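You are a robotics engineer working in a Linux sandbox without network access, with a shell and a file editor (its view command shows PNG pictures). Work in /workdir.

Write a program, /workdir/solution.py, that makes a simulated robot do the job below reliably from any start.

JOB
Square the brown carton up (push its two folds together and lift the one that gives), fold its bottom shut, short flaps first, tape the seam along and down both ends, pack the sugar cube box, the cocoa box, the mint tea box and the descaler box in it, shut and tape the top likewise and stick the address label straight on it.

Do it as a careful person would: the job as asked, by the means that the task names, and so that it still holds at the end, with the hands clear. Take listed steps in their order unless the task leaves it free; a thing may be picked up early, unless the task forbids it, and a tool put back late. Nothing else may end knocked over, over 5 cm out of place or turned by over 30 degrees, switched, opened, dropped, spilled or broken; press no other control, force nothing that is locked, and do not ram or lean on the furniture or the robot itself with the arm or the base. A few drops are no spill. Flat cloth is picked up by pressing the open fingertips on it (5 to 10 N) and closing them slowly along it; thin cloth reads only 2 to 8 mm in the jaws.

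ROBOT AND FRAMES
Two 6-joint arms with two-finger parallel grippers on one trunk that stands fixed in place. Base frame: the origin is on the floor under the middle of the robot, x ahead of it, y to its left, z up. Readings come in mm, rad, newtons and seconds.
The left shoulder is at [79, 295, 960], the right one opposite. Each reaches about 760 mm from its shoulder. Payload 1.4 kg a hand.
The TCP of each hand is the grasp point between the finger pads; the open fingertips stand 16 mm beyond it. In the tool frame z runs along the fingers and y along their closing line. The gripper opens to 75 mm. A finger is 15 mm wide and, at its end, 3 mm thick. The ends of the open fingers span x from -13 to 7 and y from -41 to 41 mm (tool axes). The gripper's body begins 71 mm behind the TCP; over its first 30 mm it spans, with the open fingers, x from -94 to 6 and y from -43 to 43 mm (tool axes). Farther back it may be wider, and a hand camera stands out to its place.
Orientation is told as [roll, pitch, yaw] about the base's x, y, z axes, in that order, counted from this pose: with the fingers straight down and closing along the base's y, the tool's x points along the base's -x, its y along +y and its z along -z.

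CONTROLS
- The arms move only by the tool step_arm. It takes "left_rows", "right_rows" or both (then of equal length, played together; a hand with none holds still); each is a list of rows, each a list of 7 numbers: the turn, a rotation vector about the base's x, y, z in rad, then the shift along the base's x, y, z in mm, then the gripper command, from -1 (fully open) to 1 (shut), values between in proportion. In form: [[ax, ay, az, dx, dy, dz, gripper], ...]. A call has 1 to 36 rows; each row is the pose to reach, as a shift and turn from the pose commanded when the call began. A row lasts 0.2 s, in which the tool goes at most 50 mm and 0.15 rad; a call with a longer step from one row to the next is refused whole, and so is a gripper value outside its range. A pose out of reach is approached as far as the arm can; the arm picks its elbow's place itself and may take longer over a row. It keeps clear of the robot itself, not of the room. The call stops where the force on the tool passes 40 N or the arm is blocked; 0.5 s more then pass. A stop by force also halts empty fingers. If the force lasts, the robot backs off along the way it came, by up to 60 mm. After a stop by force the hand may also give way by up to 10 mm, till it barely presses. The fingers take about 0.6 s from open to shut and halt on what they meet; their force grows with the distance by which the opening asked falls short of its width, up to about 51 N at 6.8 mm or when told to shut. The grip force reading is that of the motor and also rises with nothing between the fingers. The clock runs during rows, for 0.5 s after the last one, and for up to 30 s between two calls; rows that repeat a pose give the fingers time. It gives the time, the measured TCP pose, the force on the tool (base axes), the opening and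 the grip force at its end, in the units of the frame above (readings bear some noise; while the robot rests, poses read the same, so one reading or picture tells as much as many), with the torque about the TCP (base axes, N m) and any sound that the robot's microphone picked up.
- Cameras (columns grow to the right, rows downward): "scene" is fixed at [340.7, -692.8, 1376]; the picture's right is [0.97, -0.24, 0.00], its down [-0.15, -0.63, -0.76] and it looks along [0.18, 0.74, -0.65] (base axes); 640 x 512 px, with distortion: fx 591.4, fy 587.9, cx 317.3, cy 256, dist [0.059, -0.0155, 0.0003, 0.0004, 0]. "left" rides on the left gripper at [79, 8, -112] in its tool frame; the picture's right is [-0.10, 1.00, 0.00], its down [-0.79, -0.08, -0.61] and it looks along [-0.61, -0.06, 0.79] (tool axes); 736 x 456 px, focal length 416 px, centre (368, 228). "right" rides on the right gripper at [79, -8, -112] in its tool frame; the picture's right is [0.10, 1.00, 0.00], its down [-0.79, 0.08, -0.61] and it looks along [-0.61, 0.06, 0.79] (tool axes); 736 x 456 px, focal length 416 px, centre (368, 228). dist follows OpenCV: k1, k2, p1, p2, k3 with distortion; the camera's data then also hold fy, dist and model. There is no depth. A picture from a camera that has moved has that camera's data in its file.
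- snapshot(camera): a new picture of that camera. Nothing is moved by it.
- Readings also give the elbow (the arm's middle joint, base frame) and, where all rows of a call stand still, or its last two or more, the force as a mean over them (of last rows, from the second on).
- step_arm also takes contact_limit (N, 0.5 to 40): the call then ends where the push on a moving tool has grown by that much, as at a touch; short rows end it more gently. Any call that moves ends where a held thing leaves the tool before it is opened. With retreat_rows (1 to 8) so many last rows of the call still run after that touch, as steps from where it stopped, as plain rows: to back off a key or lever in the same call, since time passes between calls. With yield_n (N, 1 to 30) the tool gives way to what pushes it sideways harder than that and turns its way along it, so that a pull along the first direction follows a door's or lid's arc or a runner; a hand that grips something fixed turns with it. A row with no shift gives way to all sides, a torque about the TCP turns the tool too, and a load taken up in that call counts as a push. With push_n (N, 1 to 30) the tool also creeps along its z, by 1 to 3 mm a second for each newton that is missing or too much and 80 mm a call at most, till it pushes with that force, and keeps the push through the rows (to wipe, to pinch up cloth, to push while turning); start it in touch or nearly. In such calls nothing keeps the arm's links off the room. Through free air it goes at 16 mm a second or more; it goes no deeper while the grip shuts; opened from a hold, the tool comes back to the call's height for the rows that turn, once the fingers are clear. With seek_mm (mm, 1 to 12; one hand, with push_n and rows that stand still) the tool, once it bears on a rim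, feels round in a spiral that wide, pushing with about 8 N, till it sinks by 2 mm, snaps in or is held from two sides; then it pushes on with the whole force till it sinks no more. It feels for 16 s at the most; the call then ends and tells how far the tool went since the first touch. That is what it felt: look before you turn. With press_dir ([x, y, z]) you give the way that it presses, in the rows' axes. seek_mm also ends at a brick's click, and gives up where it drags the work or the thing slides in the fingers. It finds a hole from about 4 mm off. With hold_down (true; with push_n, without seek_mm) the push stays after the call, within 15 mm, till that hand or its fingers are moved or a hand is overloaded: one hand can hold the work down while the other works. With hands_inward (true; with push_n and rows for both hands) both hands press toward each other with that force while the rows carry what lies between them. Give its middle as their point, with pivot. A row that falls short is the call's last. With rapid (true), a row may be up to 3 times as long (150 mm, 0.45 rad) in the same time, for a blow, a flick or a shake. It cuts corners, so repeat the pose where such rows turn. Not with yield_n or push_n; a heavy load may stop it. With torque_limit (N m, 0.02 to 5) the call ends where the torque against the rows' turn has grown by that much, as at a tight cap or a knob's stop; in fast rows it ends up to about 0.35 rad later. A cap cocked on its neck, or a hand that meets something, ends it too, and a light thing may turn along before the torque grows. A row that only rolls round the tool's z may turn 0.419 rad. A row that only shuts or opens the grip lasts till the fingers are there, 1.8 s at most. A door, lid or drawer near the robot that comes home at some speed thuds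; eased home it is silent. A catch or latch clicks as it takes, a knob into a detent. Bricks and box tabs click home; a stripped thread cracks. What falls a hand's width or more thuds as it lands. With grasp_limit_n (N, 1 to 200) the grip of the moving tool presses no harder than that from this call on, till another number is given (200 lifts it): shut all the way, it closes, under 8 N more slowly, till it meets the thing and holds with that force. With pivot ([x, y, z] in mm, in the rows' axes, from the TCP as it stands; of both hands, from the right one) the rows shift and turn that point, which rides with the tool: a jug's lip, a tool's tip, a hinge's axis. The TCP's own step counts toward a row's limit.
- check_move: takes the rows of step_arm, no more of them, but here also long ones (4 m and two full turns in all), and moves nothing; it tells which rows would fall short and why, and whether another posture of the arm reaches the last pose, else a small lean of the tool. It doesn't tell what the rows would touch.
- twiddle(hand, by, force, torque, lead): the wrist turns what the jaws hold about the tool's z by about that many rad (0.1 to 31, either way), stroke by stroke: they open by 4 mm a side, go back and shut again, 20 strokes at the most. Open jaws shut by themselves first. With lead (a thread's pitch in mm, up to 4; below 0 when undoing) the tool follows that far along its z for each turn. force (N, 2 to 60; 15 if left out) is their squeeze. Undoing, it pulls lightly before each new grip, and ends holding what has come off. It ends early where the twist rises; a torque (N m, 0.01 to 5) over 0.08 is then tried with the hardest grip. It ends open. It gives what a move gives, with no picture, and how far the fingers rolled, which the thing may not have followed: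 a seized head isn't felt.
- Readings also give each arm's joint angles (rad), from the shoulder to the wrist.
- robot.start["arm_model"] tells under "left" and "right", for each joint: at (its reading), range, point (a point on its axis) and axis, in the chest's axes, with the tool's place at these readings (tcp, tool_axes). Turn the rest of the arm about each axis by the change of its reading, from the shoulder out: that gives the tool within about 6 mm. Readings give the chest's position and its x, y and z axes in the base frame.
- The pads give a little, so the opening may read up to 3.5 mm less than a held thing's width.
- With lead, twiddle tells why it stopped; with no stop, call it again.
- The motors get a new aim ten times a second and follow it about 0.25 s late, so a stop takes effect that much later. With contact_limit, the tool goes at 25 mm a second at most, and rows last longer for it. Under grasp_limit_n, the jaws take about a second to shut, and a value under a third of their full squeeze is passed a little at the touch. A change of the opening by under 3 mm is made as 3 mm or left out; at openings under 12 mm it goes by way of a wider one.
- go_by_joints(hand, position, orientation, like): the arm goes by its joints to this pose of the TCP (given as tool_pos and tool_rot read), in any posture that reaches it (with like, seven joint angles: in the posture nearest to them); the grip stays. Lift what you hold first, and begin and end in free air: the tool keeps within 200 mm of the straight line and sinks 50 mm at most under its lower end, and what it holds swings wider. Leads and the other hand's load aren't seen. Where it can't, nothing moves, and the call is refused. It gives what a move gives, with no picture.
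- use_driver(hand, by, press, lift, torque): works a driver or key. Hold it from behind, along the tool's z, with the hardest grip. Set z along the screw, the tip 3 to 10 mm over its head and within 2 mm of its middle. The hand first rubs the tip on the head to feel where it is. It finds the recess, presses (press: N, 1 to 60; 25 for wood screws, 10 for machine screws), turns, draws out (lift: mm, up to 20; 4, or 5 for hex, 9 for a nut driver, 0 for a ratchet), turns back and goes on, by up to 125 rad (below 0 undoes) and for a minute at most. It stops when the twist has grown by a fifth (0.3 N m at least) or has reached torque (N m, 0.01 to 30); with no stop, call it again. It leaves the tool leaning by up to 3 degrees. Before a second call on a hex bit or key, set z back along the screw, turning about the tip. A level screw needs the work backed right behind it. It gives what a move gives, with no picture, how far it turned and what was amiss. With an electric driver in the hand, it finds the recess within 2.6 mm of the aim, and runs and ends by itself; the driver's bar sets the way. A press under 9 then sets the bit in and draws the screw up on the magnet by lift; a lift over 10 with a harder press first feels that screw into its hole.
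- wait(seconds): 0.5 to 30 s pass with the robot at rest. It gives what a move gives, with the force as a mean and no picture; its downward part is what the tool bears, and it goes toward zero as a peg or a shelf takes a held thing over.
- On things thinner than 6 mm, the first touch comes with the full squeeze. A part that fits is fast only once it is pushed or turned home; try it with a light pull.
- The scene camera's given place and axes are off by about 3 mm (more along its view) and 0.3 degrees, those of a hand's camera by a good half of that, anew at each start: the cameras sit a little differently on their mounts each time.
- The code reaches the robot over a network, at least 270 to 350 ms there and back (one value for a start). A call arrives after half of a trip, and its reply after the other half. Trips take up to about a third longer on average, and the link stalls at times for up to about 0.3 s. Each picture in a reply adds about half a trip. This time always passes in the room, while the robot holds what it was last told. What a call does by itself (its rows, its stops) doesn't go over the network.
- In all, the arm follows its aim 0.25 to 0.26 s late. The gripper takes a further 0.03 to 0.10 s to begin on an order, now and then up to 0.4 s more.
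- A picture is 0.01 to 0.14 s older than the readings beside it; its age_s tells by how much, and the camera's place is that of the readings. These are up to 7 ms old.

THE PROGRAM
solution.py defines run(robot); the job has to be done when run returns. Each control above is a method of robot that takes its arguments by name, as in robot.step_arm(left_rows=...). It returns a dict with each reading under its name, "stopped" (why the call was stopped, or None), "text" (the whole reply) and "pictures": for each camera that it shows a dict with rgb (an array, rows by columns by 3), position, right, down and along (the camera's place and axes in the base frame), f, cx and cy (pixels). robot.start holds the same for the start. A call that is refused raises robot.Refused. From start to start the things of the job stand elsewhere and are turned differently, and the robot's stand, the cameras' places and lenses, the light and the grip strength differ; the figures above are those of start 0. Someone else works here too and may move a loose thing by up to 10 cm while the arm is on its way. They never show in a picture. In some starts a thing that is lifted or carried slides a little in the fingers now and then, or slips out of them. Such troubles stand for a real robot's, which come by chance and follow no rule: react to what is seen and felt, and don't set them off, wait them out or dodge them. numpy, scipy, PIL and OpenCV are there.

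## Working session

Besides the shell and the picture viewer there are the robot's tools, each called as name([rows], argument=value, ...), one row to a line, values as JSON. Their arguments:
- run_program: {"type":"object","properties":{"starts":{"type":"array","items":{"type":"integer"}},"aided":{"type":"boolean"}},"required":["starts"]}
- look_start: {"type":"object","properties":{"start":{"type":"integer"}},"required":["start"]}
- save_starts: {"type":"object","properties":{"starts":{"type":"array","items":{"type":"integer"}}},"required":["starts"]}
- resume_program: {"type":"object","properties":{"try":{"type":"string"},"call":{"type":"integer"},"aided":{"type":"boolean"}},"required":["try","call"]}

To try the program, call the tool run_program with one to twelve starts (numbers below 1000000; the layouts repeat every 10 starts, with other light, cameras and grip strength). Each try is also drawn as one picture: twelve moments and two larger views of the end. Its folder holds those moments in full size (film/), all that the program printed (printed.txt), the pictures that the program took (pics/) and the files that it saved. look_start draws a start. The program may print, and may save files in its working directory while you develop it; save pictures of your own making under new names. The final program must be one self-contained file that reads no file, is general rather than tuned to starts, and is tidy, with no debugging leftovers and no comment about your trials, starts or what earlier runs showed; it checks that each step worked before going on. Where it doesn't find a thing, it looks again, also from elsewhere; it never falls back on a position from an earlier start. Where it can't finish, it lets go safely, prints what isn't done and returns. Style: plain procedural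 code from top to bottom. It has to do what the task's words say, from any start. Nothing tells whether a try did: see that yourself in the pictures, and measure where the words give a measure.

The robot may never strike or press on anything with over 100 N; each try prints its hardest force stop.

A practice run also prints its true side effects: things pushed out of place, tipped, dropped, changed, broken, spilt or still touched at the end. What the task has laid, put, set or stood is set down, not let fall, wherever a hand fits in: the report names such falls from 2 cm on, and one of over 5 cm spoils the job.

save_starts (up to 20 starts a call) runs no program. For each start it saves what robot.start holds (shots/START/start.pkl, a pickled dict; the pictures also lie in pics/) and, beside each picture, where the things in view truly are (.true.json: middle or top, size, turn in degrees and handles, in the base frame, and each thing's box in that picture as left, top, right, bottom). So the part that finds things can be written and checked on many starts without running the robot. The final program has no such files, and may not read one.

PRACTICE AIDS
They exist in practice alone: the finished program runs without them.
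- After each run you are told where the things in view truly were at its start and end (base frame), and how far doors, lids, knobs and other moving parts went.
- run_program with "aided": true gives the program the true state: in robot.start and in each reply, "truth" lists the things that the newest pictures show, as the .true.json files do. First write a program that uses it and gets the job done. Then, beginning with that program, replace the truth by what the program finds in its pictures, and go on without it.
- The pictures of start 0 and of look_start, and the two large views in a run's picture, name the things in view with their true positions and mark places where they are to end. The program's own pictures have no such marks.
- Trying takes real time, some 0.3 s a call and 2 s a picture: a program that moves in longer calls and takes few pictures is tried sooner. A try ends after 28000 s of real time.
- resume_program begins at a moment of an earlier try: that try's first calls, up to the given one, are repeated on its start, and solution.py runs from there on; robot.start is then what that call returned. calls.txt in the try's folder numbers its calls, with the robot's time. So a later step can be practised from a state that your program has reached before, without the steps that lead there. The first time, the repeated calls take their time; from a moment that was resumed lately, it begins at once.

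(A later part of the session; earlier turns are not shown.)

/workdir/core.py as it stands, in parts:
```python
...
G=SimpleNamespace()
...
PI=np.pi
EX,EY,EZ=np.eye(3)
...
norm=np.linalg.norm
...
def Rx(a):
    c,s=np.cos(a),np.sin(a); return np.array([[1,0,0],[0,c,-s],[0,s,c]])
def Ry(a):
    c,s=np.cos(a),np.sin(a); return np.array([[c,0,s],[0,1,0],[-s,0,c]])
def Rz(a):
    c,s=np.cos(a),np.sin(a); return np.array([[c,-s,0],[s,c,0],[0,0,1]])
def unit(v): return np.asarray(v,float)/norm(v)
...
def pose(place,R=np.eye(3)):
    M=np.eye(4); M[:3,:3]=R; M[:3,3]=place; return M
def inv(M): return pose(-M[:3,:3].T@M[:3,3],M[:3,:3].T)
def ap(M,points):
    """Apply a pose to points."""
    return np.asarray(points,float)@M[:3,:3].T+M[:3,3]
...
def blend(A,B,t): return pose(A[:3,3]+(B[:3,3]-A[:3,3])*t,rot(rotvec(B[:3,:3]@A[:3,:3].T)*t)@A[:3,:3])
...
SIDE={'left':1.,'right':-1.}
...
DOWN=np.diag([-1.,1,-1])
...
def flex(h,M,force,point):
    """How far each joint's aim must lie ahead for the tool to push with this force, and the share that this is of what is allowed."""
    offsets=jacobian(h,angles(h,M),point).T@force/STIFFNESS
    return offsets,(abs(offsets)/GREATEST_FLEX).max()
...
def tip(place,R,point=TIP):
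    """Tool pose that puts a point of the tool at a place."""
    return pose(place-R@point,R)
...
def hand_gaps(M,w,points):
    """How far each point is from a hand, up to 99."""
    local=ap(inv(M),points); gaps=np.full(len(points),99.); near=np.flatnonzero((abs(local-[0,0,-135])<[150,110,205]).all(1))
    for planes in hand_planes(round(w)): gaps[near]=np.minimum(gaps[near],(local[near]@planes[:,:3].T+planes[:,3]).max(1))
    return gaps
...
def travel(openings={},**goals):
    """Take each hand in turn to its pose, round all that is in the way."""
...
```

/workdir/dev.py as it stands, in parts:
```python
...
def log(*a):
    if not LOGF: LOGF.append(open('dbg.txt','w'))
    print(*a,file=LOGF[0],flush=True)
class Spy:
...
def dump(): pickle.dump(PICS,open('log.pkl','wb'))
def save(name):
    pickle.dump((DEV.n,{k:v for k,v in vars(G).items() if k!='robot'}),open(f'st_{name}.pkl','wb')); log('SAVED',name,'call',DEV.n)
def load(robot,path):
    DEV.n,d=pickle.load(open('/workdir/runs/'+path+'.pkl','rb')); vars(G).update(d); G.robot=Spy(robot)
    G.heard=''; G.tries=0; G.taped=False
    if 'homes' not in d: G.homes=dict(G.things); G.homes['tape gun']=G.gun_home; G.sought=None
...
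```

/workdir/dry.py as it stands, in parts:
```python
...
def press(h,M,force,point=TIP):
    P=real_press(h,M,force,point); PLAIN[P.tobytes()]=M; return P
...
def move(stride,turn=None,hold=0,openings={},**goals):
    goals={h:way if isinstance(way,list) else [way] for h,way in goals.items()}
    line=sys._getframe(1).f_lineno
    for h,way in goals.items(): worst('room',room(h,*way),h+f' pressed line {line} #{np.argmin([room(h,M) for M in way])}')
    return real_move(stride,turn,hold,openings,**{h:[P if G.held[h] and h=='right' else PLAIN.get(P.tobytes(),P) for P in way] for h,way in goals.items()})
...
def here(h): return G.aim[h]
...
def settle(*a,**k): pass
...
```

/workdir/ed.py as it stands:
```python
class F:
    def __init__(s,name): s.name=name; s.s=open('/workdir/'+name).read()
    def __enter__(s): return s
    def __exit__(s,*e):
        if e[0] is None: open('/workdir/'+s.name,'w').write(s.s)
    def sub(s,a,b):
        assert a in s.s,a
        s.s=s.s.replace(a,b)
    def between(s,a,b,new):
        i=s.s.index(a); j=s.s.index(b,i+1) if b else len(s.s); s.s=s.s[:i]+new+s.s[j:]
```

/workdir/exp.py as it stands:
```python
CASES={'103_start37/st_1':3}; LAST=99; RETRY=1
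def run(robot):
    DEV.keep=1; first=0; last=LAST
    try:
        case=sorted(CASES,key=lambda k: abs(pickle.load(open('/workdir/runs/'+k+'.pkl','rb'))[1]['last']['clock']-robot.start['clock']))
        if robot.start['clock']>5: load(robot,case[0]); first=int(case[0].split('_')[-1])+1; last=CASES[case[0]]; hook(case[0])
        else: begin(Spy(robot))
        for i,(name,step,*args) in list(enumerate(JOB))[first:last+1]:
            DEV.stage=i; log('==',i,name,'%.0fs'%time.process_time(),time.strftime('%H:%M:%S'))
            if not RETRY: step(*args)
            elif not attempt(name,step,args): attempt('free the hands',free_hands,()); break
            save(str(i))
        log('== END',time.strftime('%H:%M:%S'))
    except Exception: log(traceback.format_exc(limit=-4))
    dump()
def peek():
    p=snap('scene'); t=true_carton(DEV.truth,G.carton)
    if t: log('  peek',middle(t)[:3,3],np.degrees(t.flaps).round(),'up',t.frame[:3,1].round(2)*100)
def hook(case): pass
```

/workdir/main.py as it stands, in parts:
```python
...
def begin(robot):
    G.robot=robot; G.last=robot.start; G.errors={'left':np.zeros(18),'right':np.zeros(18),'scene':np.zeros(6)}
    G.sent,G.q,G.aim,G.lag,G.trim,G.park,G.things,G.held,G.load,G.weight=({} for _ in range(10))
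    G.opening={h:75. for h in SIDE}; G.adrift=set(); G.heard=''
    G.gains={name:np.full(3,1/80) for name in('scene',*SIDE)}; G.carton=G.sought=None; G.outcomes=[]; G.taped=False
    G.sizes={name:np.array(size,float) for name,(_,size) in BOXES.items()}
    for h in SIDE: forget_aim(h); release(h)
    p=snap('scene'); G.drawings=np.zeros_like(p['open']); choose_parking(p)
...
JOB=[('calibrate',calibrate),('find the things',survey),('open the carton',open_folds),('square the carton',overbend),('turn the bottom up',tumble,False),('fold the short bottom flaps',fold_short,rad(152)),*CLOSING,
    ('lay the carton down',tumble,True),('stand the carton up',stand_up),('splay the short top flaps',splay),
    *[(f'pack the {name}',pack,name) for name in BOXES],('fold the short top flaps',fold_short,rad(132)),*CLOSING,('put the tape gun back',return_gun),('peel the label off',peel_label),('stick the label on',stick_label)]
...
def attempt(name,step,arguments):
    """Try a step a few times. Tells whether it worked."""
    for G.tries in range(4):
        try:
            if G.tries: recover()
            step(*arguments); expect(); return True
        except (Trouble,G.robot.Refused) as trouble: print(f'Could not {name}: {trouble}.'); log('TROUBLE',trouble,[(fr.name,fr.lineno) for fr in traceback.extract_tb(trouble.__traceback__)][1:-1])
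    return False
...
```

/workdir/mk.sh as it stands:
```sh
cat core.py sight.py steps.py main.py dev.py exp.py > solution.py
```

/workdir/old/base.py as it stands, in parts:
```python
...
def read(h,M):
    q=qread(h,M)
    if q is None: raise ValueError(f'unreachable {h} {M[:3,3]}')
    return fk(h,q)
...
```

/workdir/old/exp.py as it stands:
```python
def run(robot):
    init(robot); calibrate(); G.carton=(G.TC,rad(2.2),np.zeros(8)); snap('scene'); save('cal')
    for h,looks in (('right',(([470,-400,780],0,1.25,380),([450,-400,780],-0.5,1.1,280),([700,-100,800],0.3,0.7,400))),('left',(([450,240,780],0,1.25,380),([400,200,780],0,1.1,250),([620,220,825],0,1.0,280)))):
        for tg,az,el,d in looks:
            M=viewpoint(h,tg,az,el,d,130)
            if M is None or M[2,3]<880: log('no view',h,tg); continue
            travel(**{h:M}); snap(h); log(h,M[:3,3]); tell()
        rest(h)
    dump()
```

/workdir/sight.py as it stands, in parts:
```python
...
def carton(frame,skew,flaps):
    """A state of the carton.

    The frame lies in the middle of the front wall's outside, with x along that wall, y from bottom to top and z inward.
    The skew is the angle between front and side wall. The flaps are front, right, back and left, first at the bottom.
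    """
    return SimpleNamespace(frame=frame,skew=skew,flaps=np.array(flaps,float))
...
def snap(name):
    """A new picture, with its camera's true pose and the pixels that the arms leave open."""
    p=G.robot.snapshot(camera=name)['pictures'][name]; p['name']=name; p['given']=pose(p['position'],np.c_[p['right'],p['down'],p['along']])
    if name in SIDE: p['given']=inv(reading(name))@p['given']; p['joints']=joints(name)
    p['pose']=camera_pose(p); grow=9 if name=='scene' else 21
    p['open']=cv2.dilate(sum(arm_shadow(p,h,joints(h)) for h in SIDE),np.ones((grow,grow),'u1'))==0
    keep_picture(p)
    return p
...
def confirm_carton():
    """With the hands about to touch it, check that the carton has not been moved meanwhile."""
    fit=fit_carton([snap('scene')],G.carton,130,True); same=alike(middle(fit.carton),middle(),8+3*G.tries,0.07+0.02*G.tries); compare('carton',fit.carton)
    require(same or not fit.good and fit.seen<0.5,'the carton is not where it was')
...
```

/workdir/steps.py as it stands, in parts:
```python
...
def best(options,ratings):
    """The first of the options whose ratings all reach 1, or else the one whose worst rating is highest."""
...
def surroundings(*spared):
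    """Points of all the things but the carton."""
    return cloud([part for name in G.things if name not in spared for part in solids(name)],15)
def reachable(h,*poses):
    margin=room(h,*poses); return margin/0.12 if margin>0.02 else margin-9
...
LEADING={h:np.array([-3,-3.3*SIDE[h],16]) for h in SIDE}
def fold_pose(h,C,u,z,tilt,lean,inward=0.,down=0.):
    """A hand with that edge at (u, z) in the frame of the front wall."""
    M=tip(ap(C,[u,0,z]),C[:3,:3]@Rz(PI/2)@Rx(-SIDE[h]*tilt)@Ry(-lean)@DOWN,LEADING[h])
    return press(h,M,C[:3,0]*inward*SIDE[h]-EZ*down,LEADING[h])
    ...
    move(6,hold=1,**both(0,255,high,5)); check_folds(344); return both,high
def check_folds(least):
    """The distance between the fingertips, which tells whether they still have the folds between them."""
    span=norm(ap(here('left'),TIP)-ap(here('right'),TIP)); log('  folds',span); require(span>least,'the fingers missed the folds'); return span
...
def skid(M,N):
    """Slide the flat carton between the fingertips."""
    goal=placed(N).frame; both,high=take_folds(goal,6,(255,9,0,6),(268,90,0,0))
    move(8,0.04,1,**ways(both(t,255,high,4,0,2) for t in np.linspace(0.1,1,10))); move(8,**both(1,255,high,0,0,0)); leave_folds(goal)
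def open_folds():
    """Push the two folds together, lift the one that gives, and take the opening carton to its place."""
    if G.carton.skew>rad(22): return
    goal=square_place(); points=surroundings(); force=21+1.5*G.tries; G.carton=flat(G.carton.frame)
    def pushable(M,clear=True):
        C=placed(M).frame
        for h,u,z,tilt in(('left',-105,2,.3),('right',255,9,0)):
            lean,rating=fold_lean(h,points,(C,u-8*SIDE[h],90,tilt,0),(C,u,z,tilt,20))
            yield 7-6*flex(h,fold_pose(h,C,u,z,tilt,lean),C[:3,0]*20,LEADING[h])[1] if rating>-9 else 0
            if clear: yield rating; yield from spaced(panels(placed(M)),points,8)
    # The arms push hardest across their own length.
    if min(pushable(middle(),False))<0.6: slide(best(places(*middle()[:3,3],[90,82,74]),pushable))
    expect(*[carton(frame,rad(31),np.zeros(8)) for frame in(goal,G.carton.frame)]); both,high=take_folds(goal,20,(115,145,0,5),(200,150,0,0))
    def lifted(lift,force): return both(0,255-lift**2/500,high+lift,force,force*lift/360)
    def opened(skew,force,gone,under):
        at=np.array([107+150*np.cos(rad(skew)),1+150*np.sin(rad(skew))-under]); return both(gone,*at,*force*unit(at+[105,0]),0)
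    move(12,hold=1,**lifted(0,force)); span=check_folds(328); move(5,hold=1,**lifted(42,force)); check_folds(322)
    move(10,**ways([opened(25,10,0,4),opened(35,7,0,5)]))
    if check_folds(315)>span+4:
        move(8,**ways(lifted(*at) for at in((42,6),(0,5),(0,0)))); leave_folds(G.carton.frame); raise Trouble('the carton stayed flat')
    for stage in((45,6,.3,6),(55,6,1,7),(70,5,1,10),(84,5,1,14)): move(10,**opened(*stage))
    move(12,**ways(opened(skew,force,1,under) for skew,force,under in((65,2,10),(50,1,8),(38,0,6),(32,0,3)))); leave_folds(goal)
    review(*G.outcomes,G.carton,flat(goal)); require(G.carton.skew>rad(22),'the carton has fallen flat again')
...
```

```bash
cd /workdir; for s in 44 45 41; do echo "=== $s"; awk '/^== 2 /,/^== 3 /' runs/110_start$s/dbg.txt | grep -v -e 'best of' -e route -e '^  carton' -e locate -e 'SEE [a-bd-z]' -e 'SEE cocoa' | tr -s ' ' | sed 's/ w=0.0;//g' | cut -c1-190 | head -48; done
```

```text
=== 44
== 2 open the carton 20s 09:48:21
#63 t=127 L [400.9 66.2 855.7] e=[ 0.4 -0.1 1.4] F=[-2.2 1.1 0.6] 
#64 t=130 R [ 401.2 -318.6 856.5] e=[0.3 2.5 0.5] F=[-4.1 0.1 0.1] 
 SEE carton [ 404. -130. 756.] 90 sk 2 [0 0 0 0 0 0 0 0] err [-1.5 1. -0.1] 0.0 true sk 2 [0 0 0 0 0 0 0 0] tilt 0
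#66 t=133 L [401.7 65.8 780.1] e=[ 1.2 -0.5 1.8] F=[-0.1 0.2 2.4] R [ 401.6 -319.6 780. ] e=[ 0.7 1.5 -0. ] F=[1. 0. 1.] 
#67 t=134 L [400.6 66.4 777.2] e=[ 0. 0.2 -1.1] F=[-0.4 0.4 1.8] R [ 400.7 -320.2 780.4] e=[-0.2 0.8 0.4] F=[-0.8 0.1 2.2] 
#68 t=137 L [400.1 66.8 763.9] e=[-0.5 1.7 15.5] F=[-3.4 3.5 11.7] R [ 400. -319.9 764.1] e=[-1. 0. 10.1] F=[-1.5 -0.6 7.6] 
 table -0.4669893471125963 2.0588486737614993 0.0 0.0
#69 t=138 L [400. 67.6 764.4] e=[ 3.5 -3.7 9.2] F=[ 4. -0.7 3.6] R [ 399.4 -319.8 767.3] e=[-1.6 0.1 -0.8] F=[ 0.1 -0.8 -1.4] 
#70 t=140 R [ 400.7 -319.6 767.2] e=[-0.2 0.4 -0.8] F=[-0.2 0.2 -2.5] 
#71 t=142 L [398.9 55.9 765.3] e=[-2.8 18.8 0.6] F=[-1.9 6.7 2.8] R [ 400.3 -309.4 768.4] e=[ 0.5 -21. -0.2] F=[ 0.6 -5.9 -2.4] 
 folds 360.11579500889167
#72 t=144 L [398.8 52.2 766.5] e=[ -7.4 88.4 -37.4] F=[-4. 20.2 1.9] R [ 399.9 -305.2 767.5] e=[ 9.4 -94. -14. ] F=[ 0.5 -21.3 1.9] 
 folds 351.6681676471274
#73 t=147 L [398.9 52.3 766.5] e=[ -7.3 88.6 -37.4] F=[-3.8 20.7 1.8] R [ 399.7 -301.6 807.3] e=[ 9.5 -93.7 -11.7] F=[ -0.4 -20. 0.1] 
 folds 350.4030373376556
#74 t=150 L [399.4 56.8 765.2] e=[ -7.2 35.5 -13.4] F=[0.3 6.5 1.4] R [ 401.3 -297.5 845.7] e=[ 1.3 -43.9 -0.6] F=[ 0.6 -9. -0.3] 
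 folds 358.94184856294896
#75 t=154 L [400.5 60.1 764.3] e=[ 4. -4.4 9.3] F=[ 2.8 -1.5 5. ] R [ 401.5 -314.8 767.8] e=[ 0.8 -2. -0.2] F=[0.5 0.1 0.9] 
#76 t=156 L [392.2 84.8 851.5] e=[-4.7 -3.5 -3.6] F=[ 1.7 -1.4 -2.4] R [ 400.3 -330.5 856.9] e=[-0.6 -2.6 -1.2] F=[ 2. 0.5 -1.7] 
TROUBLE the carton stayed flat []
#77 t=157 L [389.5 84. 847. ] e=[-2.6 -0.6 -4.5] F=[ 7.1 -1.5 0.5] R [ 400.8 -332.5 855.8] e=[ 0.5 -2. -1. ] F=[ 4.5 -0.7 -0.5] 
#78 t=159 L [390.6 94.9 889.5] e=[-2. -1.8 -5.4] F=[-0.5 -0.3 -2.2] 
#79 t=161 R [ 399.3 -332.9 900.4] e=[-1.1 -2.4 -1.5] F=[ 2.3 -0.1 -2.8] 
#80 t=165 L [ 235.2 521.1 1003.6] e=[-0.9 -1.5 -3.7] F=[2.5 1.4 0.7] 
#81 t=168 R [ 165.6 -441. 1003.5] e=[-2.4 -1.6 2.4] F=[ 1.1 -2.4 2.8] 
 SEE carton [ 404. -128. 756.] 90 sk 2 [0 0 0 0 0 0 0 0] err [-1.4 1.3 -0.1] 0.1 true sk 2 [0 0 0 0 0 0 0 0] tilt 0
#84 t=181 L [397.9 68.6 854.7] e=[-2.3 0.5 0.4] F=[-2.5 2.3 -0.5] 
#85 t=184 R [ 398.4 -317.3 855.9] e=[-2.4 1.8 -0.1] F=[-3.9 -0.3 0.5] 
 SEE carton [ 404. -128. 756.] 90 sk 2 [0 0 0 0 0 0 0 0] err [-1.4 1.3 -0.1] 0.1 true sk 2 [0 0 0 0 0 0 0 0] tilt 0
#87 t=187 L [399.6 67.5 776.9] e=[-0.7 -0.6 -1.4] F=[0.1 0.4 2.8] R [ 400.1 -317.8 781.6] e=[-0.7 1.3 1.7] F=[-4. 1.2 2.3] 
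#88 t=188 L [399.2 67.6 777.3] e=[-1.1 -0.5 -1. ] F=[ 1.6 -0.8 0.1] R [ 399.6 -319.2 778.1] e=[-1.3 -0.1 -1.9] F=[-3.7 0.3 0.5] 
#89 t=189 L [399.3 68.4 776.3] e=[-1. 0.3 -2.1] F=[ 3. -0.5 -1.7] R [ 401.3 -319.9 779.2] e=[ 0.5 -0.9 -0.8] F=[-1. 1.2 -0.1] 
#90 t=191 L [398.5 69.7 776.3] e=[-1.9 1.6 -2. ] F=[-1. -0.1 -1.7] 
#91 t=193 L [400.4 67.2 764.1] e=[ 0.2 0. 15.8] F=[0.3 1.8 8.3] R [ 400.7 -317.6 764.7] e=[-0.2 0.5 10.7] F=[-2.1 0. 8.4] 
 table -0.17450625373309236 4.732174089808751 0.0 0.0
#92 t=195 L [399.9 68.4 764.2] e=[ 3.7 -4.8 8.7] F=[ 3.4 -1.5 1.5] R [ 400.4 -317.7 768.6] e=[-0.5 0.4 -2.2] F=[-0.8 -0.1 -1.8] 
#93 t=196 R [ 401.6 -317.7 772.2] e=[0.9 0.4 1.5] F=[ 1. -0.3 -0.4] 
#94 t=198 R [ 398.5 -318.2 772. ] e=[-2.5 -0.2 1.2] F=[-1.3 -0.5 -0.1] 
#95 t=199 R [ 402.4 -317.8 772.9] e=[1.7 0.2 2.1] F=[-0.3 -0.1 0.3] 
#96 t=201 L [402.4 58.1 768.1] e=[ 1.2 18.9 3.3] F=[-2.8 7.6 3.4] R [ 401.7 -307.6 772.3] e=[ 1.9 -21. 1. ] F=[-2.3 -4.5 0.3] 
 folds 360.2853336904601
#97 t=204 L [401.9 54.4 769.4] e=[ -4.1 89.2 -35.5] F=[-5.5 21.1 0.2] R [ 402.5 -302.4 772.2] e=[ 12.3 -94.9 -12.5] F=[ 0.9 -20.6 1.8] 
 folds 350.9545625891711
#98 t=206 L [402.2 55. 769.1] e=[ -3.7 89.8 -35.8] F=[-4.5 21.8 0.7] R [ 402.1 -299.1 809.5] e=[ 12.1 -95.1 -12.8] F=[ 0.8 -20.1 -0.2] 
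 folds 350.3580591192421
#99 t=209 L [402.2 59.7 767.5] e=[ -3.9 36.4 -11.3] F=[-1.9 6.5 3.1] R [ 403.2 -294.9 844.9] e=[ 3.2 -43.1 -1.5] F=[-3.5 -7.1 -0.5] 
 folds 358.4538980001457
=== 45
== 2 open the carton 19s 09:48:15
 skid [ 527.9 -188.6] [ 527.9 -188.6] [106.2 82. ]
#63 t=126 L [464. -5.9 853.5] e=[-2.2 -3. 0.7] F=[-4.3 3. 0.4] 
#64 t=130 R [ 577.4 -372.4 859.3] e=[3. 1.9 4.6] F=[-6.6 1.3 -0.7] 
 SEE carton [ 528. -189. 756.] 106 sk 2 [0 0 0 0 0 0 0 0] err [-1.2 2. -0.3] 0.2 true sk 2 [0 0 0 0 0 0 0 0] tilt 0
#66 t=133 L [465.1 -4.9 777.1] e=[-1.1 -1.9 0.4] F=[0.2 0. 2.2] R [ 577.1 -372.4 781.9] e=[2.7 1.9 3.2] F=[ 1. -1.1 1.2] 
#67 t=134 L [465.9 -3.4 777. ] e=[-0.3 -0.4 0.3] F=[-1.3 -0.4 0.6] R [ 574.3 -375. 776.4] e=[-0.3 -0.7 -2.4] F=[-5. 0.6 2.6] 
#68 t=135 R [ 573.9 -373.6 776.8] e=[-0.8 0.8 -2. ] F=[-3.5 -0.2 -0.3] 
#69 t=136 R [ 574.1 -374.6 777.8] e=[-0.5 -0.3 -1. ] F=[ 0.1 -0.1 -0.4] 
#70 t=139 L [465.5 -4.6 759.6] e=[-1. -0.7 9.9] F=[-3.2 3.2 6.4] R [ 573.4 -373. 767.1] e=[-0.8 0.4 11.8] F=[ 4.2 -1.2 6.4] 
 table -3.106497943590618 6.324663120021052 0.30000000000000004 0.25
#71 t=140 L [465.3 -3. 759.3] e=[ 9.8 -8.5 14. ] F=[-1.7 0.5 2.8] R [ 572.2 -372. 770.6] e=[-2.1 1.4 -0.5] F=[ 0.2 -0.3 -1.3] 
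#72 t=142 R [ 572.9 -373.6 772.6] e=[-1.5 -0.3 1.5] F=[-14.3 2.1 -0.1] 
#73 t=143 R [ 576.6 -372.9 772.6] e=[2.4 0.4 1.6] F=[ 8.6 -2. -1.1] 
#74 t=144 R [ 575.2 -373.9 771.8] e=[ 1. -0.6 0.7] F=[-0.2 0.3 1.4] 
#75 t=147 L [467.3 -13.2 760.6] e=[-3.9 22.8 -4. ] F=[-6.4 8.9 4. ] R [ 567.7 -364.4 768.7] e=[ 9.9 -30.7 2.2] F=[12. -6.8 0. ] 
 folds 360.41638556384976
#76 t=152 L [502.5 -10.2 759.5] e=[-29.6 23.1 -1.8] F=[-10.3 7.6 6.3] R [ 505.5 -376.9 768.4] e=[ 6.1 -31.6 -3.7] F=[ 4.4 -4.5 -1.2] 
#77 t=153 L [540.7 -7.5 764.4] e=[-2.9 5.9 1. ] F=[-4.3 2.6 0.7] R [ 500.3 -378.1 768. ] e=[ 2.7 -9. -3.9] F=[ 5.9 -2.4 -0.6] 
#78 t=156 L [543.3 12.3 853.9] e=[-3.6 1.9 -9.3] F=[-0.3 -1. -2.1] R [ 493.9 -386.1 856.1] e=[-2.2 -1.9 -5.9] F=[ 2.8 0. -2.4] 
#79 t=161 L [ 239.5 528.6 1000.1] e=[0.7 0.8 0.4] F=[1.7 1.7 0.7] 
#80 t=165 R [ 235.9 -524.8 1006.1] e=[-0.6 -1.1 0.3] F=[ 3.3 -1.4 2.6] 
 SEE carton [ 520. -196. 756.] 86 sk 2 [0 0 0 0 0 0 0 0]
#82 t=171 L [513.1 1.1 851.1] e=[-1.3 0.4 -2. ] F=[-7.1 4. -0.7] 
#83 t=174 R [ 485.2 -385.5 852.4] e=[ 0.3 -0.6 0.4] F=[-0.4 -0.1 2.5] 
 SEE carton [ 520. -196. 756.] 86 sk 2 [0 0 0 0 0 0 0 0] err [-1.7 1.5 -0.3] -0.0 true sk 2 [0 0 0 0 0 0 0 0] tilt 0
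#85 t=177 L [514.2 0. 777.4] e=[-0.3 -0.8 0.4] F=[ 5.1 -3.4 0.6] R [ 483.6 -386.6 776.2] e=[-1.2 -1.7 0.1] F=[ 2.2 -0.8 1.6] 
#86 t=178 R [ 482.9 -385.2 774.1] e=[-1.9 -0.3 -2. ] F=[-2.9 0.5 1.5] 
#87 t=180 R [ 486. -384.6 776. ] e=[ 1.2 0.4 -0. ] F=[-3.4 0.6 0.4] 
#88 t=182 L [513.5 -0.4 759.2] e=[-1. -0.1 9.6] F=[-7.5 4.1 6.3] R [ 484.5 -383.7 767.2] e=[-0.4 0.4 11.6] F=[-4.2 0. 10.4] 
 table -3.945726688425962 9.095178169353217 0.25 0.55
#89 t=184 L [514.6 2. 759.8] e=[ 9.1 -5.8 15.7] F=[ 0.3 -0.6 5.3] R [ 484.2 -382.6 769.3] e=[-0.8 1.4 -2. ] F=[-1.9 0.3 -1.7] 
#90 t=185 R [ 485.7 -382.8 772.8] e=[0.9 1.2 1.7] F=[ 3.6 -0.5 -2. ] 
#91 t=186 R [ 486.5 -383.7 772.5] e=[1.7 0.3 1.4] F=[ 1.6 -0.2 0.6] 
#92 t=187 R [ 484. -383.7 771.5] e=[-0.9 0.3 0.3] F=[0.5 0.8 0.8] 
#93 t=190 L [511.8 -9.9 759.9] e=[ 9.5 22.5 4.3] F=[-3.6 8.8 2.5] R [ 482.8 -371.6 769.5] e=[ -0.7 -24.3 0.3] F=[ 1.4 -5.9 0.7] 
 folds 357.86747455853595
#94 t=193 L [510.8 -17.1 762.7] e=[ 35.3 115.3 -42.6] F=[-10.2 26.3 4.5] R [ 480. -365.7 768.9] e=[ 16.1 -111.3 -4.6] F=[ -2.9 -20.7 1.2] 
 folds 344.2912301972243
#95 t=196 L [510.4 -16.8 762.6] e=[ 34.9 115.5 -42.8] F=[-5.3 22.8 3.2] R [ 475. -362.8 804.8] e=[ 19.8 -111.8 -2.8] F=[ -2.5 -20. -0.3] 
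 folds 344.79152230819074
#96 t=198 L [511.7 -10.5 760.3] e=[ 3.2 42. -16.7] F=[-9.5 11.8 1.6] R [ 479.4 -361. 837.7] e=[ 0.7 -50.2 1. ] F=[-0.4 -8. -3.2] 
 folds 356.5736842784206
#97 t=202 L [514.2 -4.8 759.6] e=[ 9.1 -5.9 15.8] F=[ 3. -1.1 5.9] R [ 484. -379.3 771.6] e=[-1.3 -2.4 0.4] F=[-0.9 0.7 0.3] 
#98 t=205 L [502.3 21.8 838.8] e=[-5.2 -2.9 -5.4] F=[-3. 2.1 -2.5] R [ 482. -393.2 856.6] e=[-2.5 -1.4 -4.7] F=[-0.1 1.2 -4. ] 
TROUBLE the carton stayed flat []
#99 t=206 L [500.1 21.9 835. ] e=[-2. 0.2 -3.8] F=[ 7.4 -2.8 0.8] R [ 482.9 -394.1 854.9] e=[ 1.1 -0.9 -1.6] F=[4.2 0.3 0.9] 
#100 t=208 L [489.5 35.1 874.1] e=[-3.9 1.5 -7.2] F=[ 5. -2.3 -0.4] 
=== 41
== 2 open the carton 19s 09:48:39
#63 t=125 L [564.7 119.5 854.7] e=[ 1. -2.7 2. ] F=[-6.3 1.8 -1.1] 
#64 t=128 R [ 432. -239.2 855.9] e=[-0.9 2.5 -0.1] F=[-5. -0.9 0.2] 
 SEE carton [503. -65. 756.] 69 sk 2 [0 0 0 0 0 0 0 0] err [ 3.5 2.7 -0.2] -0.3 true sk 2 [0 0 0 0 0 0 0 0] tilt 0
#66 t=132 L [563.7 119.9 779.5] e=[-0.1 -2.3 2.8] F=[1.1 0.2 1.4] R [ 432.9 -240.1 781.8] e=[0. 1.7 1.8] F=[ 0.8 -0.5 2.3] 
#67 t=133 L [563.9 121.8 777.1] e=[ 0.1 -0.3 0.3] F=[-0.8 -1.3 0.4] R [ 431.8 -241.9 779.9] e=[-1.1 -0.2 -0.1] F=[0.8 0.4 1.4] 
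#68 t=135 L [563.5 119.1 763.8] e=[ 0.1 -2.2 14. ] F=[3.8 0.1 7.1] R [ 432.7 -240.4 764.5] e=[-0.5 0.4 10.5] F=[-4.3 -0.4 8.9] 
 table 1.0567560041303459 2.4992470486652163 0.30000000000000004 0.0
#69 t=137 L [563.7 121. 765.2] e=[ 8.7 -6.1 15.3] F=[ 7.2 -1.4 3.1] R [ 435.1 -239.8 768.6] e=[2. 1. 0.1] F=[-0.6 0.3 -1.8] 
#70 t=138 R [ 431.1 -240.6 766.4] e=[-2.2 0.2 -2.1] F=[ 2.7 0.4 -1.7] 
#71 t=139 R [ 430.1 -240.7 766.8] e=[-3.3 0.1 -1.7] F=[-0.9 -1.1 -1. ] 
#72 t=141 R [ 432.9 -240.4 769.1] e=[-0.4 0.4 0.6] F=[-0.7 -0.9 -1.6] 
#73 t=143 L [559.3 114.9 765.3] e=[22.7 23.7 11.8] F=[4.5 4.7 2.9] R [ 442.4 -230.4 771.8] e=[ -9.2 -21.5 -1.5] F=[-6.2 -4.8 0.8] 
 folds 359.398889827854
#74 t=146 L [555. 107.4 764.9] e=[ 77.9 100.7 -9.8] F=[ 6.6 20. 5.3] R [ 443.7 -226.3 772.6] e=[-44.9 -89.9 -27.3] F=[ -5.6 -16.6 -1.2] 
 folds 346.1216454500258
#75 t=148 L [555.1 107.7 764.8] e=[ 78. 101. -10.] F=[ 6. 19.9 5.9] R [ 447.5 -224.7 809.6] e=[-36.3 -85. -22.6] F=[ -4.1 -15.7 -0.2] 
 folds 346.3857986056897
#76 t=151 L [560.7 114.9 766.3] e=[22.5 40.2 -3. ] F=[4.3 6.2 0. ] R [ 444.1 -218.7 844.1] e=[-20. -43.4 -6. ] F=[-3.3 -8.5 -1.7] 
 folds 357.15288112700546
#77 t=156 L [561.7 118.9 764.4] e=[ 9.1 -1.8 14.5] F=[-1.9 1.1 4.8] R [ 435.5 -237. 770.7] e=[-0.2 -2.8 2.2] F=[-1.5 1.1 0.3] 
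#78 t=158 L [557.9 141. 840.9] e=[-3.7 -1.9 -9.4] F=[-1.5 0. -1.7] R [ 431.7 -251.2 857.7] e=[ 1.3 -2.9 -0.8] F=[-0.5 0.3 -1.7] 
TROUBLE the carton stayed flat []
#79 t=160 L [555.5 139.1 833.1] e=[-2.5 -1.9 -7.8] F=[14.8 -1.6 0.2] R [ 433.5 -254.2 858.5] e=[ 1.8 -3. 0.8] F=[-5.6 0.8 0.2] 
#80 t=162 L [548.5 154.5 875.7] e=[-2.7 -1.7 -7. ] F=[ 3.5 -1.4 -0.6] 
#81 t=163 R [ 432.7 -254.5 901.5] e=[ 0.9 -3.4 -1.3] F=[ 1.9 -0.2 -1.3] 
#82 t=168 L [ 232.5 520.3 1000.8] e=[-2. -1.5 -2. ] F=[2.4 2. 1. ] 
#83 t=171 R [ 236.9 -531.6 1011.5] e=[-0.7 -4.7 1.7] F=[ 4.2 -4. 4.1] 
 SEE carton [505. -61. 757.] 70 sk 3 [0 0 0 0 0 0 0 0]
 skid [504.7 -60.9] [504.7 -60.9] [69.6 90. ]
#86 t=181 L [568.5 124. 853.5] e=[ 3.1 -1. 0.9] F=[-8.3 1.4 -0.6] 
#87 t=184 R [ 436.9 -241.2 859. ] e=[ 1.7 -2. 3.1] F=[-5.6 -0.4 -0.7] 
 SEE carton [505. -63. 756.] 69 sk 2 [0 0 0 0 0 0 0 0] err [ 2.4 0.8 -0.2] -0.2 true sk 2 [0 0 0 0 0 0 0 0] tilt 0
#89 t=187 L [564.5 124.3 775.9] e=[-1.1 -0.6 -0.9] F=[ 2.1 -0.4 2.1] R [ 437.5 -240.6 783.5] e=[ 2.3 -1.4 3.5] F=[0.8 0. 1.9] 
#90 t=188 L [564.5 125.4 775.8] e=[-1.1 0.5 -1. ] F=[-7.5 1.5 -0.1] R [ 433.3 -240.4 776.9] e=[-2.2 -1.2 -3.2] F=[ 0.1 -0.4 -0.1] 
#91 t=190 L [564.4 124.4 776.1] e=[-1.2 -0.6 -0.7] F=[-1.6 -0.3 -0.1] R [ 434.1 -238.9 777.9] e=[-1.3 0.4 -2.1] F=[-1.1 -0.5 -0.2] 
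#92 t=191 L [566.9 124.8 776. ] e=[ 1.4 -0.1 -0.8] F=[ 1.7 -0.5 0.4] R [ 438.5 -238.6 781.3] e=[3.3 0.6 1.3] F=[ 5.5 0.3 -2.4] 
#93 t=193 L [567.3 122.7 764. ] e=[ 2.2 -1.4 14.3] F=[3.3 0.2 7.5] R [ 437.2 -238.7 764.7] e=[ 1.6 -0.4 10.7] F=[-1.5 -0.9 6.5] 
 table 1.2877628366321918 4.695580714606798 0.30000000000000004 0.0
#94 t=195 L [567.3 124.5 764.7] e=[10.7 -5.2 14.6] F=[2. 0.3 2. ] R [ 436.6 -238.4 769.3] e=[ 0.9 -0.1 -1.4] F=[ 0.2 -0.6 -2.7] 
#95 t=196 R [ 435.9 -238.5 771.1] e=[ 0.2 -0.2 0.5] F=[ 4.3 0. -1.3] 
#96 t=199 L [564.9 119.7 764.9] e=[26.8 26.1 11.2] F=[1.9 5.8 2.5] R [ 446.1 -223.4 775.9] e=[ -7.8 -17.1 0.5] F=[-4.4 -4.7 0.3] 
 folds 358.15310504796145
#97 t=202 L [513.6 124.8 765.4] e=[26.2 24.8 -0.5] F=[4.6 3.2 0.1] R [ 502.4 -241.6 776.9] e=[ 0.7 -21.2 5.1] F=[-6.4 -5.2 0.1] 
#98 t=204 L [508.2 126.1 765. ] e=[12.1 9.1 -1.7] F=[-1. 0. 0.1] R [ 502.8 -246.2 776.3] e=[ 1.2 -2. 5.6] F=[-6.8 -0.4 2.1] 
#99 t=206 L [498. 143.3 863.1] e=[ 1.4 2. -3.8] F=[ 1.9 0.1 -2.9] R [ 502.1 -260.6 859.4] e=[ 0.4 -1.5 -1.3] F=[-0.3 -0.4 -2. ] 
#100 t=210 L [ 234.5 524.6 1003.3] e=[0.1 3.2 0.7] F=[2.5 1.5 0.7] 
#101 t=214 R [ 237. -527.4 1012.9] e=[-0.7 -0.4 3.1] F=[ 0.8 -0.5 -0.4] 
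```

```bash
cd /workdir && for d in runs/110*; do echo $d $(grep -e '^  table' -e '^  folds' $d/dbg.txt | python3 -c "
import sys
for l in sys.stdin:
    p=l.split(); print(p[0][0],*['%.1f'%float(x) for x in p[1:]],end=' ')
"); done; cat op2.py
```

```text
runs/110_start40 t 0.4 4.7 0.2 0.0 f 359.6 f 347.4 f 344.0 f 346.4
runs/110_start41 t 1.1 2.5 0.3 0.0 f 359.4 f 346.1 f 346.4 f 357.2 t 1.3 4.7 0.3 0.0 f 358.2 t -2.1 9.9 0.0 0.6 f 359.5 f 345.6 f 342.9 f 352.4 t -2.7 4.2 0.0 0.4 f 359.9 f 345.8 f 340.6 f 346.9
runs/110_start42 t -1.1 3.8 0.0 0.0 f 360.1 f 348.6 f 344.2 f 347.6
runs/110_start43 t -3.7 0.4 0.4 0.0 f 359.2 f 346.6 f 343.2 f 344.6
runs/110_start44 t -0.5 2.1 0.0 0.0 f 360.1 f 351.7 f 350.4 f 358.9 t -0.2 4.7 0.0 0.0 f 360.3 f 351.0 f 350.4 f 358.5 t -1.2 0.8 0.0 0.0 f 361.2 f 351.3 f 350.3 f 358.6 t -1.2 2.1 0.0 0.0 f 360.8 f 351.5 f 350.2 f 358.3
runs/110_start45 t -3.1 6.3 0.3 0.2 f 360.4 t -3.9 9.1 0.2 0.6 f 357.9 f 344.3 f 344.8 f 356.6 t -4.0 10.8 0.2 0.6 f 357.1 t -3.5 8.0 0.3 0.7 f 358.2 t -3.6 9.2 0.3 0.6 f 357.4
runs/110_start46 t -0.6 3.2 0.0 0.0 f 359.7 t -0.6 3.0 0.0 0.0 f 358.8 f 350.9 f 346.8 f 344.9
runs/110_start47 t 3.1 2.3 0.4 0.0 f 356.9 f 339.5 f 336.7 f 341.8
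runs/110_start48 t -2.0 5.1 0.1 0.0 f 360.8 t -2.7 4.5 0.0 0.0 f 360.7 f 351.4 f 347.2 f 348.1
runs/110_start49 t 0.5 1.9 0.3 0.0 f 359.0 f 349.8 f 345.3 f 344.3
import sys,re,glob,os,numpy as np
for d in sorted(glob.glob('runs/0[89]*')+glob.glob('runs/10*')):
    if not os.path.exists(d+'/dbg.txt'): continue
    Ls=[' '.join(l.split()) for l in open(d+'/dbg.txt')]
    def P(l,h):
        m=re.search(h+r' \[([^\]]*)\] e=\[[^\]]*\] F=\[([^\]]*)\]',l); return [np.array(v.split(),float) for v in m.groups()] if m else None
    for i,l in enumerate(Ls):
        if not l.startswith('table') or not P(Ls[i-1],'R') or not P(Ls[i-1],'L'): continue
        zl,zr=P(Ls[i-1],'L')[0][2],P(Ls[i-1],'R')[0][2]; out=[d[5:],' '.join('%.2f'%float(v) for v in l.split()[3:]),'|']; n=0
        for j in range(i+1,min(i+22,len(Ls)-1)):
            if Ls[j].startswith('folds'):
                (a,f),(b,g)=P(Ls[j-1],'L'),P(Ls[j-1],'R'); out.append('L%.1f R%.1f s%.0f F%.0f,'%(a[2]-zl,b[2]-zr,np.linalg.norm(a-b),-g[1])); n+=1
            if Ls[j].startswith('TROUBLE'): out.append('T'); break
        if n>1 or out[-1]=='T': print(*out)
```

```bash
cd /workdir && sed -i "s#glob.glob('runs/10\*')#glob.glob('runs/1*')#" op2.py && python3 op2.py; ls *.py; ls tmp | head -30
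```

```text
098_start25 0.05 0.45 | L0.8 R4.9 s363 F8, L2.3 R3.5 s357 F11, L2.7 R20.7 s358 F11, L2.8 R45.4 s359 F12,
099_start25 0.05 0.45 | L0.7 R6.4 s364 F7, L2.2 R5.9 s357 F10,
103_start30 0.25 0.10 | L0.6 R10.3 s366 F5, L1.5 R12.3 s355 F19, L1.5 R30.0 s355 F17, L1.5 R54.0 s353 F16,
103_start31 0.30 0.10 | L1.5 R17.5 s342 F1, L2.3 R53.1 s186 F0, T
103_start31 0.00 0.55 | L1.4 R5.3 s369 F7, L3.9 R4.6 s360 F20, L3.6 R13.8 s360 F20, L3.6 R36.5 s357 F20,
103_start32 0.00 0.00 | L2.1 R9.9 s367 F5, L3.5 R11.7 s357 F20, L3.5 R26.1 s357 F18, L2.7 R49.2 s354 F19,
103_start33 0.45 0.10 | L1.3 R7.9 s366 F4, L2.1 R9.6 s355 F19, L2.1 R28.5 s355 F18, L2.7 R50.2 s352 F17,
103_start34 0.00 0.10 | L1.4 R9.0 s368 F5, L3.1 R8.9 s359 F19, L3.1 R26.6 s358 F18, L3.1 R50.3 s355 F17,
103_start35 0.15 0.60 | L0.5 R6.5 s366 F7, L3.3 R5.5 s354 F19, L3.3 R22.1 s354 F18, L3.3 R45.3 s351 F16,
103_start36 0.10 0.00 | L1.1 R9.4 s368 F6, L2.5 R9.7 s359 F20, L2.5 R28.6 s359 F18, L2.5 R51.8 s356 F18,
103_start37 0.35 0.00 | L1.1 R5.8 s363 F5, L1.5 R7.8 s349 F18, L1.6 R22.4 s349 F18, L1.6 R47.0 s349 F18,
103_start38 0.00 0.70 | L1.3 R8.3 s371 F6, L2.8 R10.2 s363 F20, L2.7 R27.4 s363 F18, L3.1 R53.7 s359 F18,
103_start39 0.00 0.20 | L1.6 R9.1 s371 F6, L3.0 R11.3 s362 F20, L3.5 R27.2 s361 F18, L3.5 R50.1 s359 F18,
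107_start37 0.35 0.00 | L1.7 R5.7 s360 F4, L2.8 R7.3 s345 F20, L2.9 R45.4 s340 F18, L2.6 R91.0 s341 F5,
110_start40 0.25 0.00 | L1.1 R7.6 s365 F5, L2.6 R9.0 s353 F20, L2.6 R45.9 s350 F18, L2.1 R79.7 s351 F6,
110_start41 0.30 0.00 | L1.5 R7.3 s365 F5, L1.1 R8.1 s352 F17, L1.0 R45.1 s352 F16, L2.5 R79.6 s362 F8, T
110_start41 0.00 0.55 | L1.6 R7.7 s365 F6, L3.7 R8.5 s352 F21, L3.7 R45.4 s349 F19, L2.0 R73.4 s357 F7, T
110_start41 0.00 0.35 | L2.1 R2.9 s365 F6, L3.6 R5.0 s352 F22, L3.6 R45.5 s347 F20, L2.2 R74.0 s352 F6,
110_start42 0.00 0.00 | L1.1 R6.5 s365 F6, L2.4 R7.5 s355 F20, L2.3 R47.3 s350 F19, L1.3 R79.4 s353 F7,
110_start43 0.35 0.00 | L0.8 R6.7 s364 F4, L2.5 R9.0 s352 F19, L2.5 R46.2 s349 F19, L2.3 R83.5 s350 F6,
110_start44 0.00 0.00 | L1.4 R4.3 s365 F6, L2.6 R3.4 s357 F21, L2.6 R43.2 s356 F20, L1.3 R81.6 s363 F9, T
110_start44 0.00 0.00 | L4.0 R7.6 s366 F4, L5.3 R7.5 s357 F21, L5.0 R44.8 s356 F20, L3.4 R80.2 s363 F7, T
110_start44 0.00 0.00 | L1.6 R2.2 s367 F5, L3.8 R2.0 s357 F20, L3.8 R41.1 s356 F21, L2.1 R81.2 s363 F9, T
110_start44 0.00 0.00 | L1.7 R4.7 s366 F6, L3.2 R4.4 s357 F18, L3.2 R44.1 s356 F20, L1.9 R81.5 s363 F9, T
110_start45 0.25 0.55 | L0.7 R2.3 s363 F6, L3.5 R1.7 s350 F21, L3.4 R37.6 s350 F20, L1.1 R70.5 s360 F8, T
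110_start45 0.25 0.55 | L1.0 R4.4 s362 F6, T
110_start45 0.30 0.65 | L1.3 R1.4 s363 F7, T
110_start45 0.30 0.60 | L1.1 R3.2 s362 F6, T
110_start46 0.00 0.00 | L1.7 R4.1 s364 F6, L2.6 R4.1 s357 F20, L2.4 R45.8 s353 F18, L1.5 R82.2 s350 F6,
110_start47 0.35 0.00 | L1.7 R9.7 s362 F4, L3.2 R14.0 s345 F20, L2.2 R49.3 s343 F17, L2.1 R91.1 s347 F6,
110_start48 0.00 0.00 | L0.0 R4.5 s366 F5, L2.0 R7.3 s357 F20, L1.9 R48.9 s353 F19, L0.3 R79.6 s353 F7,
110_start49 0.30 0.00 | L1.4 R5.8 s364 F6, L2.6 R6.7 s355 F20, L2.7 R46.9 s351 F19, L1.4 R82.1 s349 F6,
an.py
big.py
core.py
dev.py
dry.py
ed.py
exp.py
exp_job.py
main.py
maps.py
mont.py
op.py
op2.py
runner.py
sight.py
solution.py
steps.py
steps_keep.py
t.py
t2.py
tp.py
zoom.py
cal1.pkl
d1.txt
d2.txt
dall.txt
dry
job_old1.py
layouts.pkl
m.png
m2.png
mask_left.png
mask_right.png
scenes0.png
scenes1.png
scenes2.png
```

```bash
cd /workdir && cp steps.py steps_keep.py && python3 - <<'E'
from ed import F
with F('steps.py') as f:
    f.between("def fold_pose(","def check_folds(",'''# The left hand slants, so that only its edge touches, low down. The right one meets the raised fold with its face.
FOLD_TILT={'left':0.5,'right':0.}
def fold_pose(h,C,u,z,lean,inward=0.,down=0.):
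    """A hand with that edge at (u, z) in the frame of the front wall."""
    M=tip(ap(C,[u,0,z]),C[:3,:3]@Rz(PI/2)@Rx(-SIDE[h]*FOLD_TILT[h])@Ry(-lean)@DOWN,LEADING[h])
    return press(h,M,C[:3,0]*inward*SIDE[h]-EZ*down,LEADING[h])
def fold_lean(h,points,*stages):
    """How far a hand best leans its fingers in these poses at a fold, and how well that will do."""
    def ratings(lean):
        for *at,force in stages:
            yield reachable(h,fold_pose(h,*at,lean,force))/1.2; yield (hand_gaps(fold_pose(h,*at,lean),0,points).min()+4)/10
    lean=best(np.arange(0,0.8,0.05),ratings); return lean,min(ratings(lean))
def take_folds(goal,force,*last):
    """Set the fingertips against both folds of the flat carton, which is to go to a goal where the right hand has these last poses.

    Returns a function for the poses of both hands on that way, and the height of the right hand's tip.
    """
    points=surroundings(); C=G.carton.frame
    def leans(C,goal):
        yield fold_lean('left',points,(C,-113,90,0),(C,-112,3,0),(C,-105,3,force),(goal,-107,3,12),(goal,-135,60,0))
        yield fold_lean('right',points,(C,263,90,0),(C,262,2,0),(C,254,35,0),(C,255,9,force)); yield fold_lean('right',points,*[(goal,*at) for at in last])
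    offset=best([pose(EY*y) for y in(0,-12,12,-24,24,-34,34)],lambda offset: (rating for _,rating in leans(C@offset,goal@offset)))
    C,goal=C@offset,goal@offset; left,early,late=(lean for lean,_ in leans(C,goal))
    def beside(gap,low,high): return {'left':fold_pose('left',C,-105-gap,low,left),'right':fold_pose('right',C,255+gap,high,early)}
    def found(h): return ap(inv(C)@here(h),LEADING[h])[2]
    travel({'left':0,'right':0},**beside(8,90,90)); confirm_carton(); move(15,**beside(8,15,14)); settle('left','right')
    # Both hands feel for the table; the right one then stays a little above it.
    move(4,hold=1,**beside(7,10*left-15,10*early-12)); low,high=found('left'),found('right')+(4,6,2.5)[G.tries%3]; log('  table',low,high,left,early)
    move(4,left=fold_pose('left',C,-112,low,left,0,3),right=fold_pose('right',C,262,high,early)); settle('right',within=1)
    def both(gone,u,z,inward,down=0.):
        frame=blend(C,goal,gone); weight=2+inward/5*(gone==0)
        return {'left':fold_pose('left',frame,-105,low,left,inward+2*(gone>0),weight),'right':fold_pose('right',frame,u,z,early+(late-early)*gone,inward,down)}
    move(6,hold=1,**both(0,255,high,5)); check_folds(344); return both,high
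''')
    f.sub("take_folds(goal,6,(255,9,0,6),(268,90,0,0))","take_folds(goal,6,(255,9,6),(268,90,0))")
    f.sub("both(t,255,high,4,0,2) for t","both(t,255,high,4) for t")
    f.sub("both(1,255,high,0,0,0)","both(1,255,high,0)")
    f.sub("""for h,u,z,tilt in(('left',-105,2,.3),('right',255,9,0)):
            lean,rating=fold_lean(h,points,(C,u-8*SIDE[h],90,tilt,0),(C,u,z,tilt,20))
            yield 7-6*flex(h,fold_pose(h,C,u,z,tilt,lean),""","""for h,u,z in(('left',-105,3),('right',255,9)):
            lean,rating=fold_lean(h,points,(C,u-8*SIDE[h],90,0),(C,u,z,20))
            yield 7-6*flex(h,fold_pose(h,C,u,z,lean),""")
    f.sub("take_folds(goal,20,(115,145,0,5),(200,150,0,0))","take_folds(goal,20,(115,145,5),(200,150,0))")
    f.sub("force=21+1.5*G.tries","force=20")
    f.sub("*force*unit(at+[105,0]),0)","*force*unit(at+[105,0]))")
    f.sub("move(5,hold=1,**lifted(42,force)); check_folds(322)","peek(); move(5,hold=1,**lifted(12,force)); peek(); move(5,hold=1,**lifted(26,force)); peek(); move(5,hold=1,**lifted(42,force)); peek(); check_folds(322)")
E
python3 - <<'E'
s=open('/workdir/exp.py').read()
s=s[:s.index('def peek():')]+'''def peek():
    snap('scene'); log('  peek',{k[13:]:(v['now'],v['centre'][2]) for k,v in DEV.truth.items() if k.endswith('wall')},DEV.truth.get('brown carton',{}).get('centre'))
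def hook(case): pass
'''
open('/workdir/exp.py','w').write(s)
E
sed -i "s#^CASES=.*#CASES={'110_start44/st_1':2}; LAST=99; RETRY=1#" exp.py; sh mk.sh; grep 'SAVED 1 ' runs/110*/dbg.txt; grep -n "def between" -A6 ed.py; python3 - <<'E'
import pickle
for s in range(40,50): print(s,pickle.load(open(f'/workdir/runs/110_start{s}/st_1.pkl','rb'))[1]['last']['clock'])
E
```

```text
runs/110_start40/dbg.txt:SAVED 1 call 63
runs/110_start41/dbg.txt:SAVED 1 call 62
runs/110_start42/dbg.txt:SAVED 1 call 62
runs/110_start43/dbg.txt:SAVED 1 call 64
runs/110_start44/dbg.txt:SAVED 1 call 62
runs/110_start45/dbg.txt:SAVED 1 call 62
runs/110_start46/dbg.txt:SAVED 1 call 62
runs/110_start47/dbg.txt:SAVED 1 call 64
runs/110_start48/dbg.txt:SAVED 1 call 63
runs/110_start49/dbg.txt:SAVED 1 call 69
9:    def between(s,a,b,new):
10-        i=s.s.index(a); j=s.s.index(b,i+1) if b else len(s.s); s.s=s.s[:i]+new+s.s[j:]
40 116.1
41 112.9
42 109.8
43 128.5
44 111.0
45 112.3
46 118.8
47 121.0
48 119.6
49 128.4
```

```bash
cd /workdir && cat > exp.py <<'E'
import glob
CASES={'110_start4*/st_1':2}; LAST=99; RETRY=1
def run(robot):
    DEV.keep=1; first=0; last=LAST
    try:
        if robot.start['clock']>5:
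            found={p[14:-4]:v for k,v in CASES.items() for p in glob.glob('/workdir/runs/'+k+'.pkl')}
            def unlike(k):
                r=pickle.load(open('/workdir/runs/'+k+'.pkl','rb'))[1]['last']
                return abs(r['clock']-robot.start['clock'])/3+sum(norm(np.subtract(r[h+'_tool_pos'],robot.start[h+'_tool_pos'])) for h in SIDE)
            case=min(found,key=unlike); load(robot,case); log('CASE',case,unlike(case)); first=int(case.split('_')[-1])+1; last=found[case]; hook(case)
        else: begin(Spy(robot))
        for i,(name,step,*args) in list(enumerate(JOB))[first:last+1]:
            DEV.stage=i; log('==',i,name,'%.0fs'%time.process_time(),time.strftime('%H:%M:%S'))
            if not RETRY: step(*args)
            elif not attempt(name,step,args): attempt('free the hands',free_hands,()); break
            save(str(i))
        log('== END',time.strftime('%H:%M:%S'))
    except Exception: log(traceback.format_exc(limit=-4))
    dump()
def peek():
    snap('scene'); log('  peek',{k[13:]:(v['now'],v['centre'][2]) for k,v in DEV.truth.items() if k.endswith('wall')},DEV.truth.get('brown carton',{}).get('centre'))
def hook(case): pass
E
sh mk.sh
```

```text
(no output)
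```

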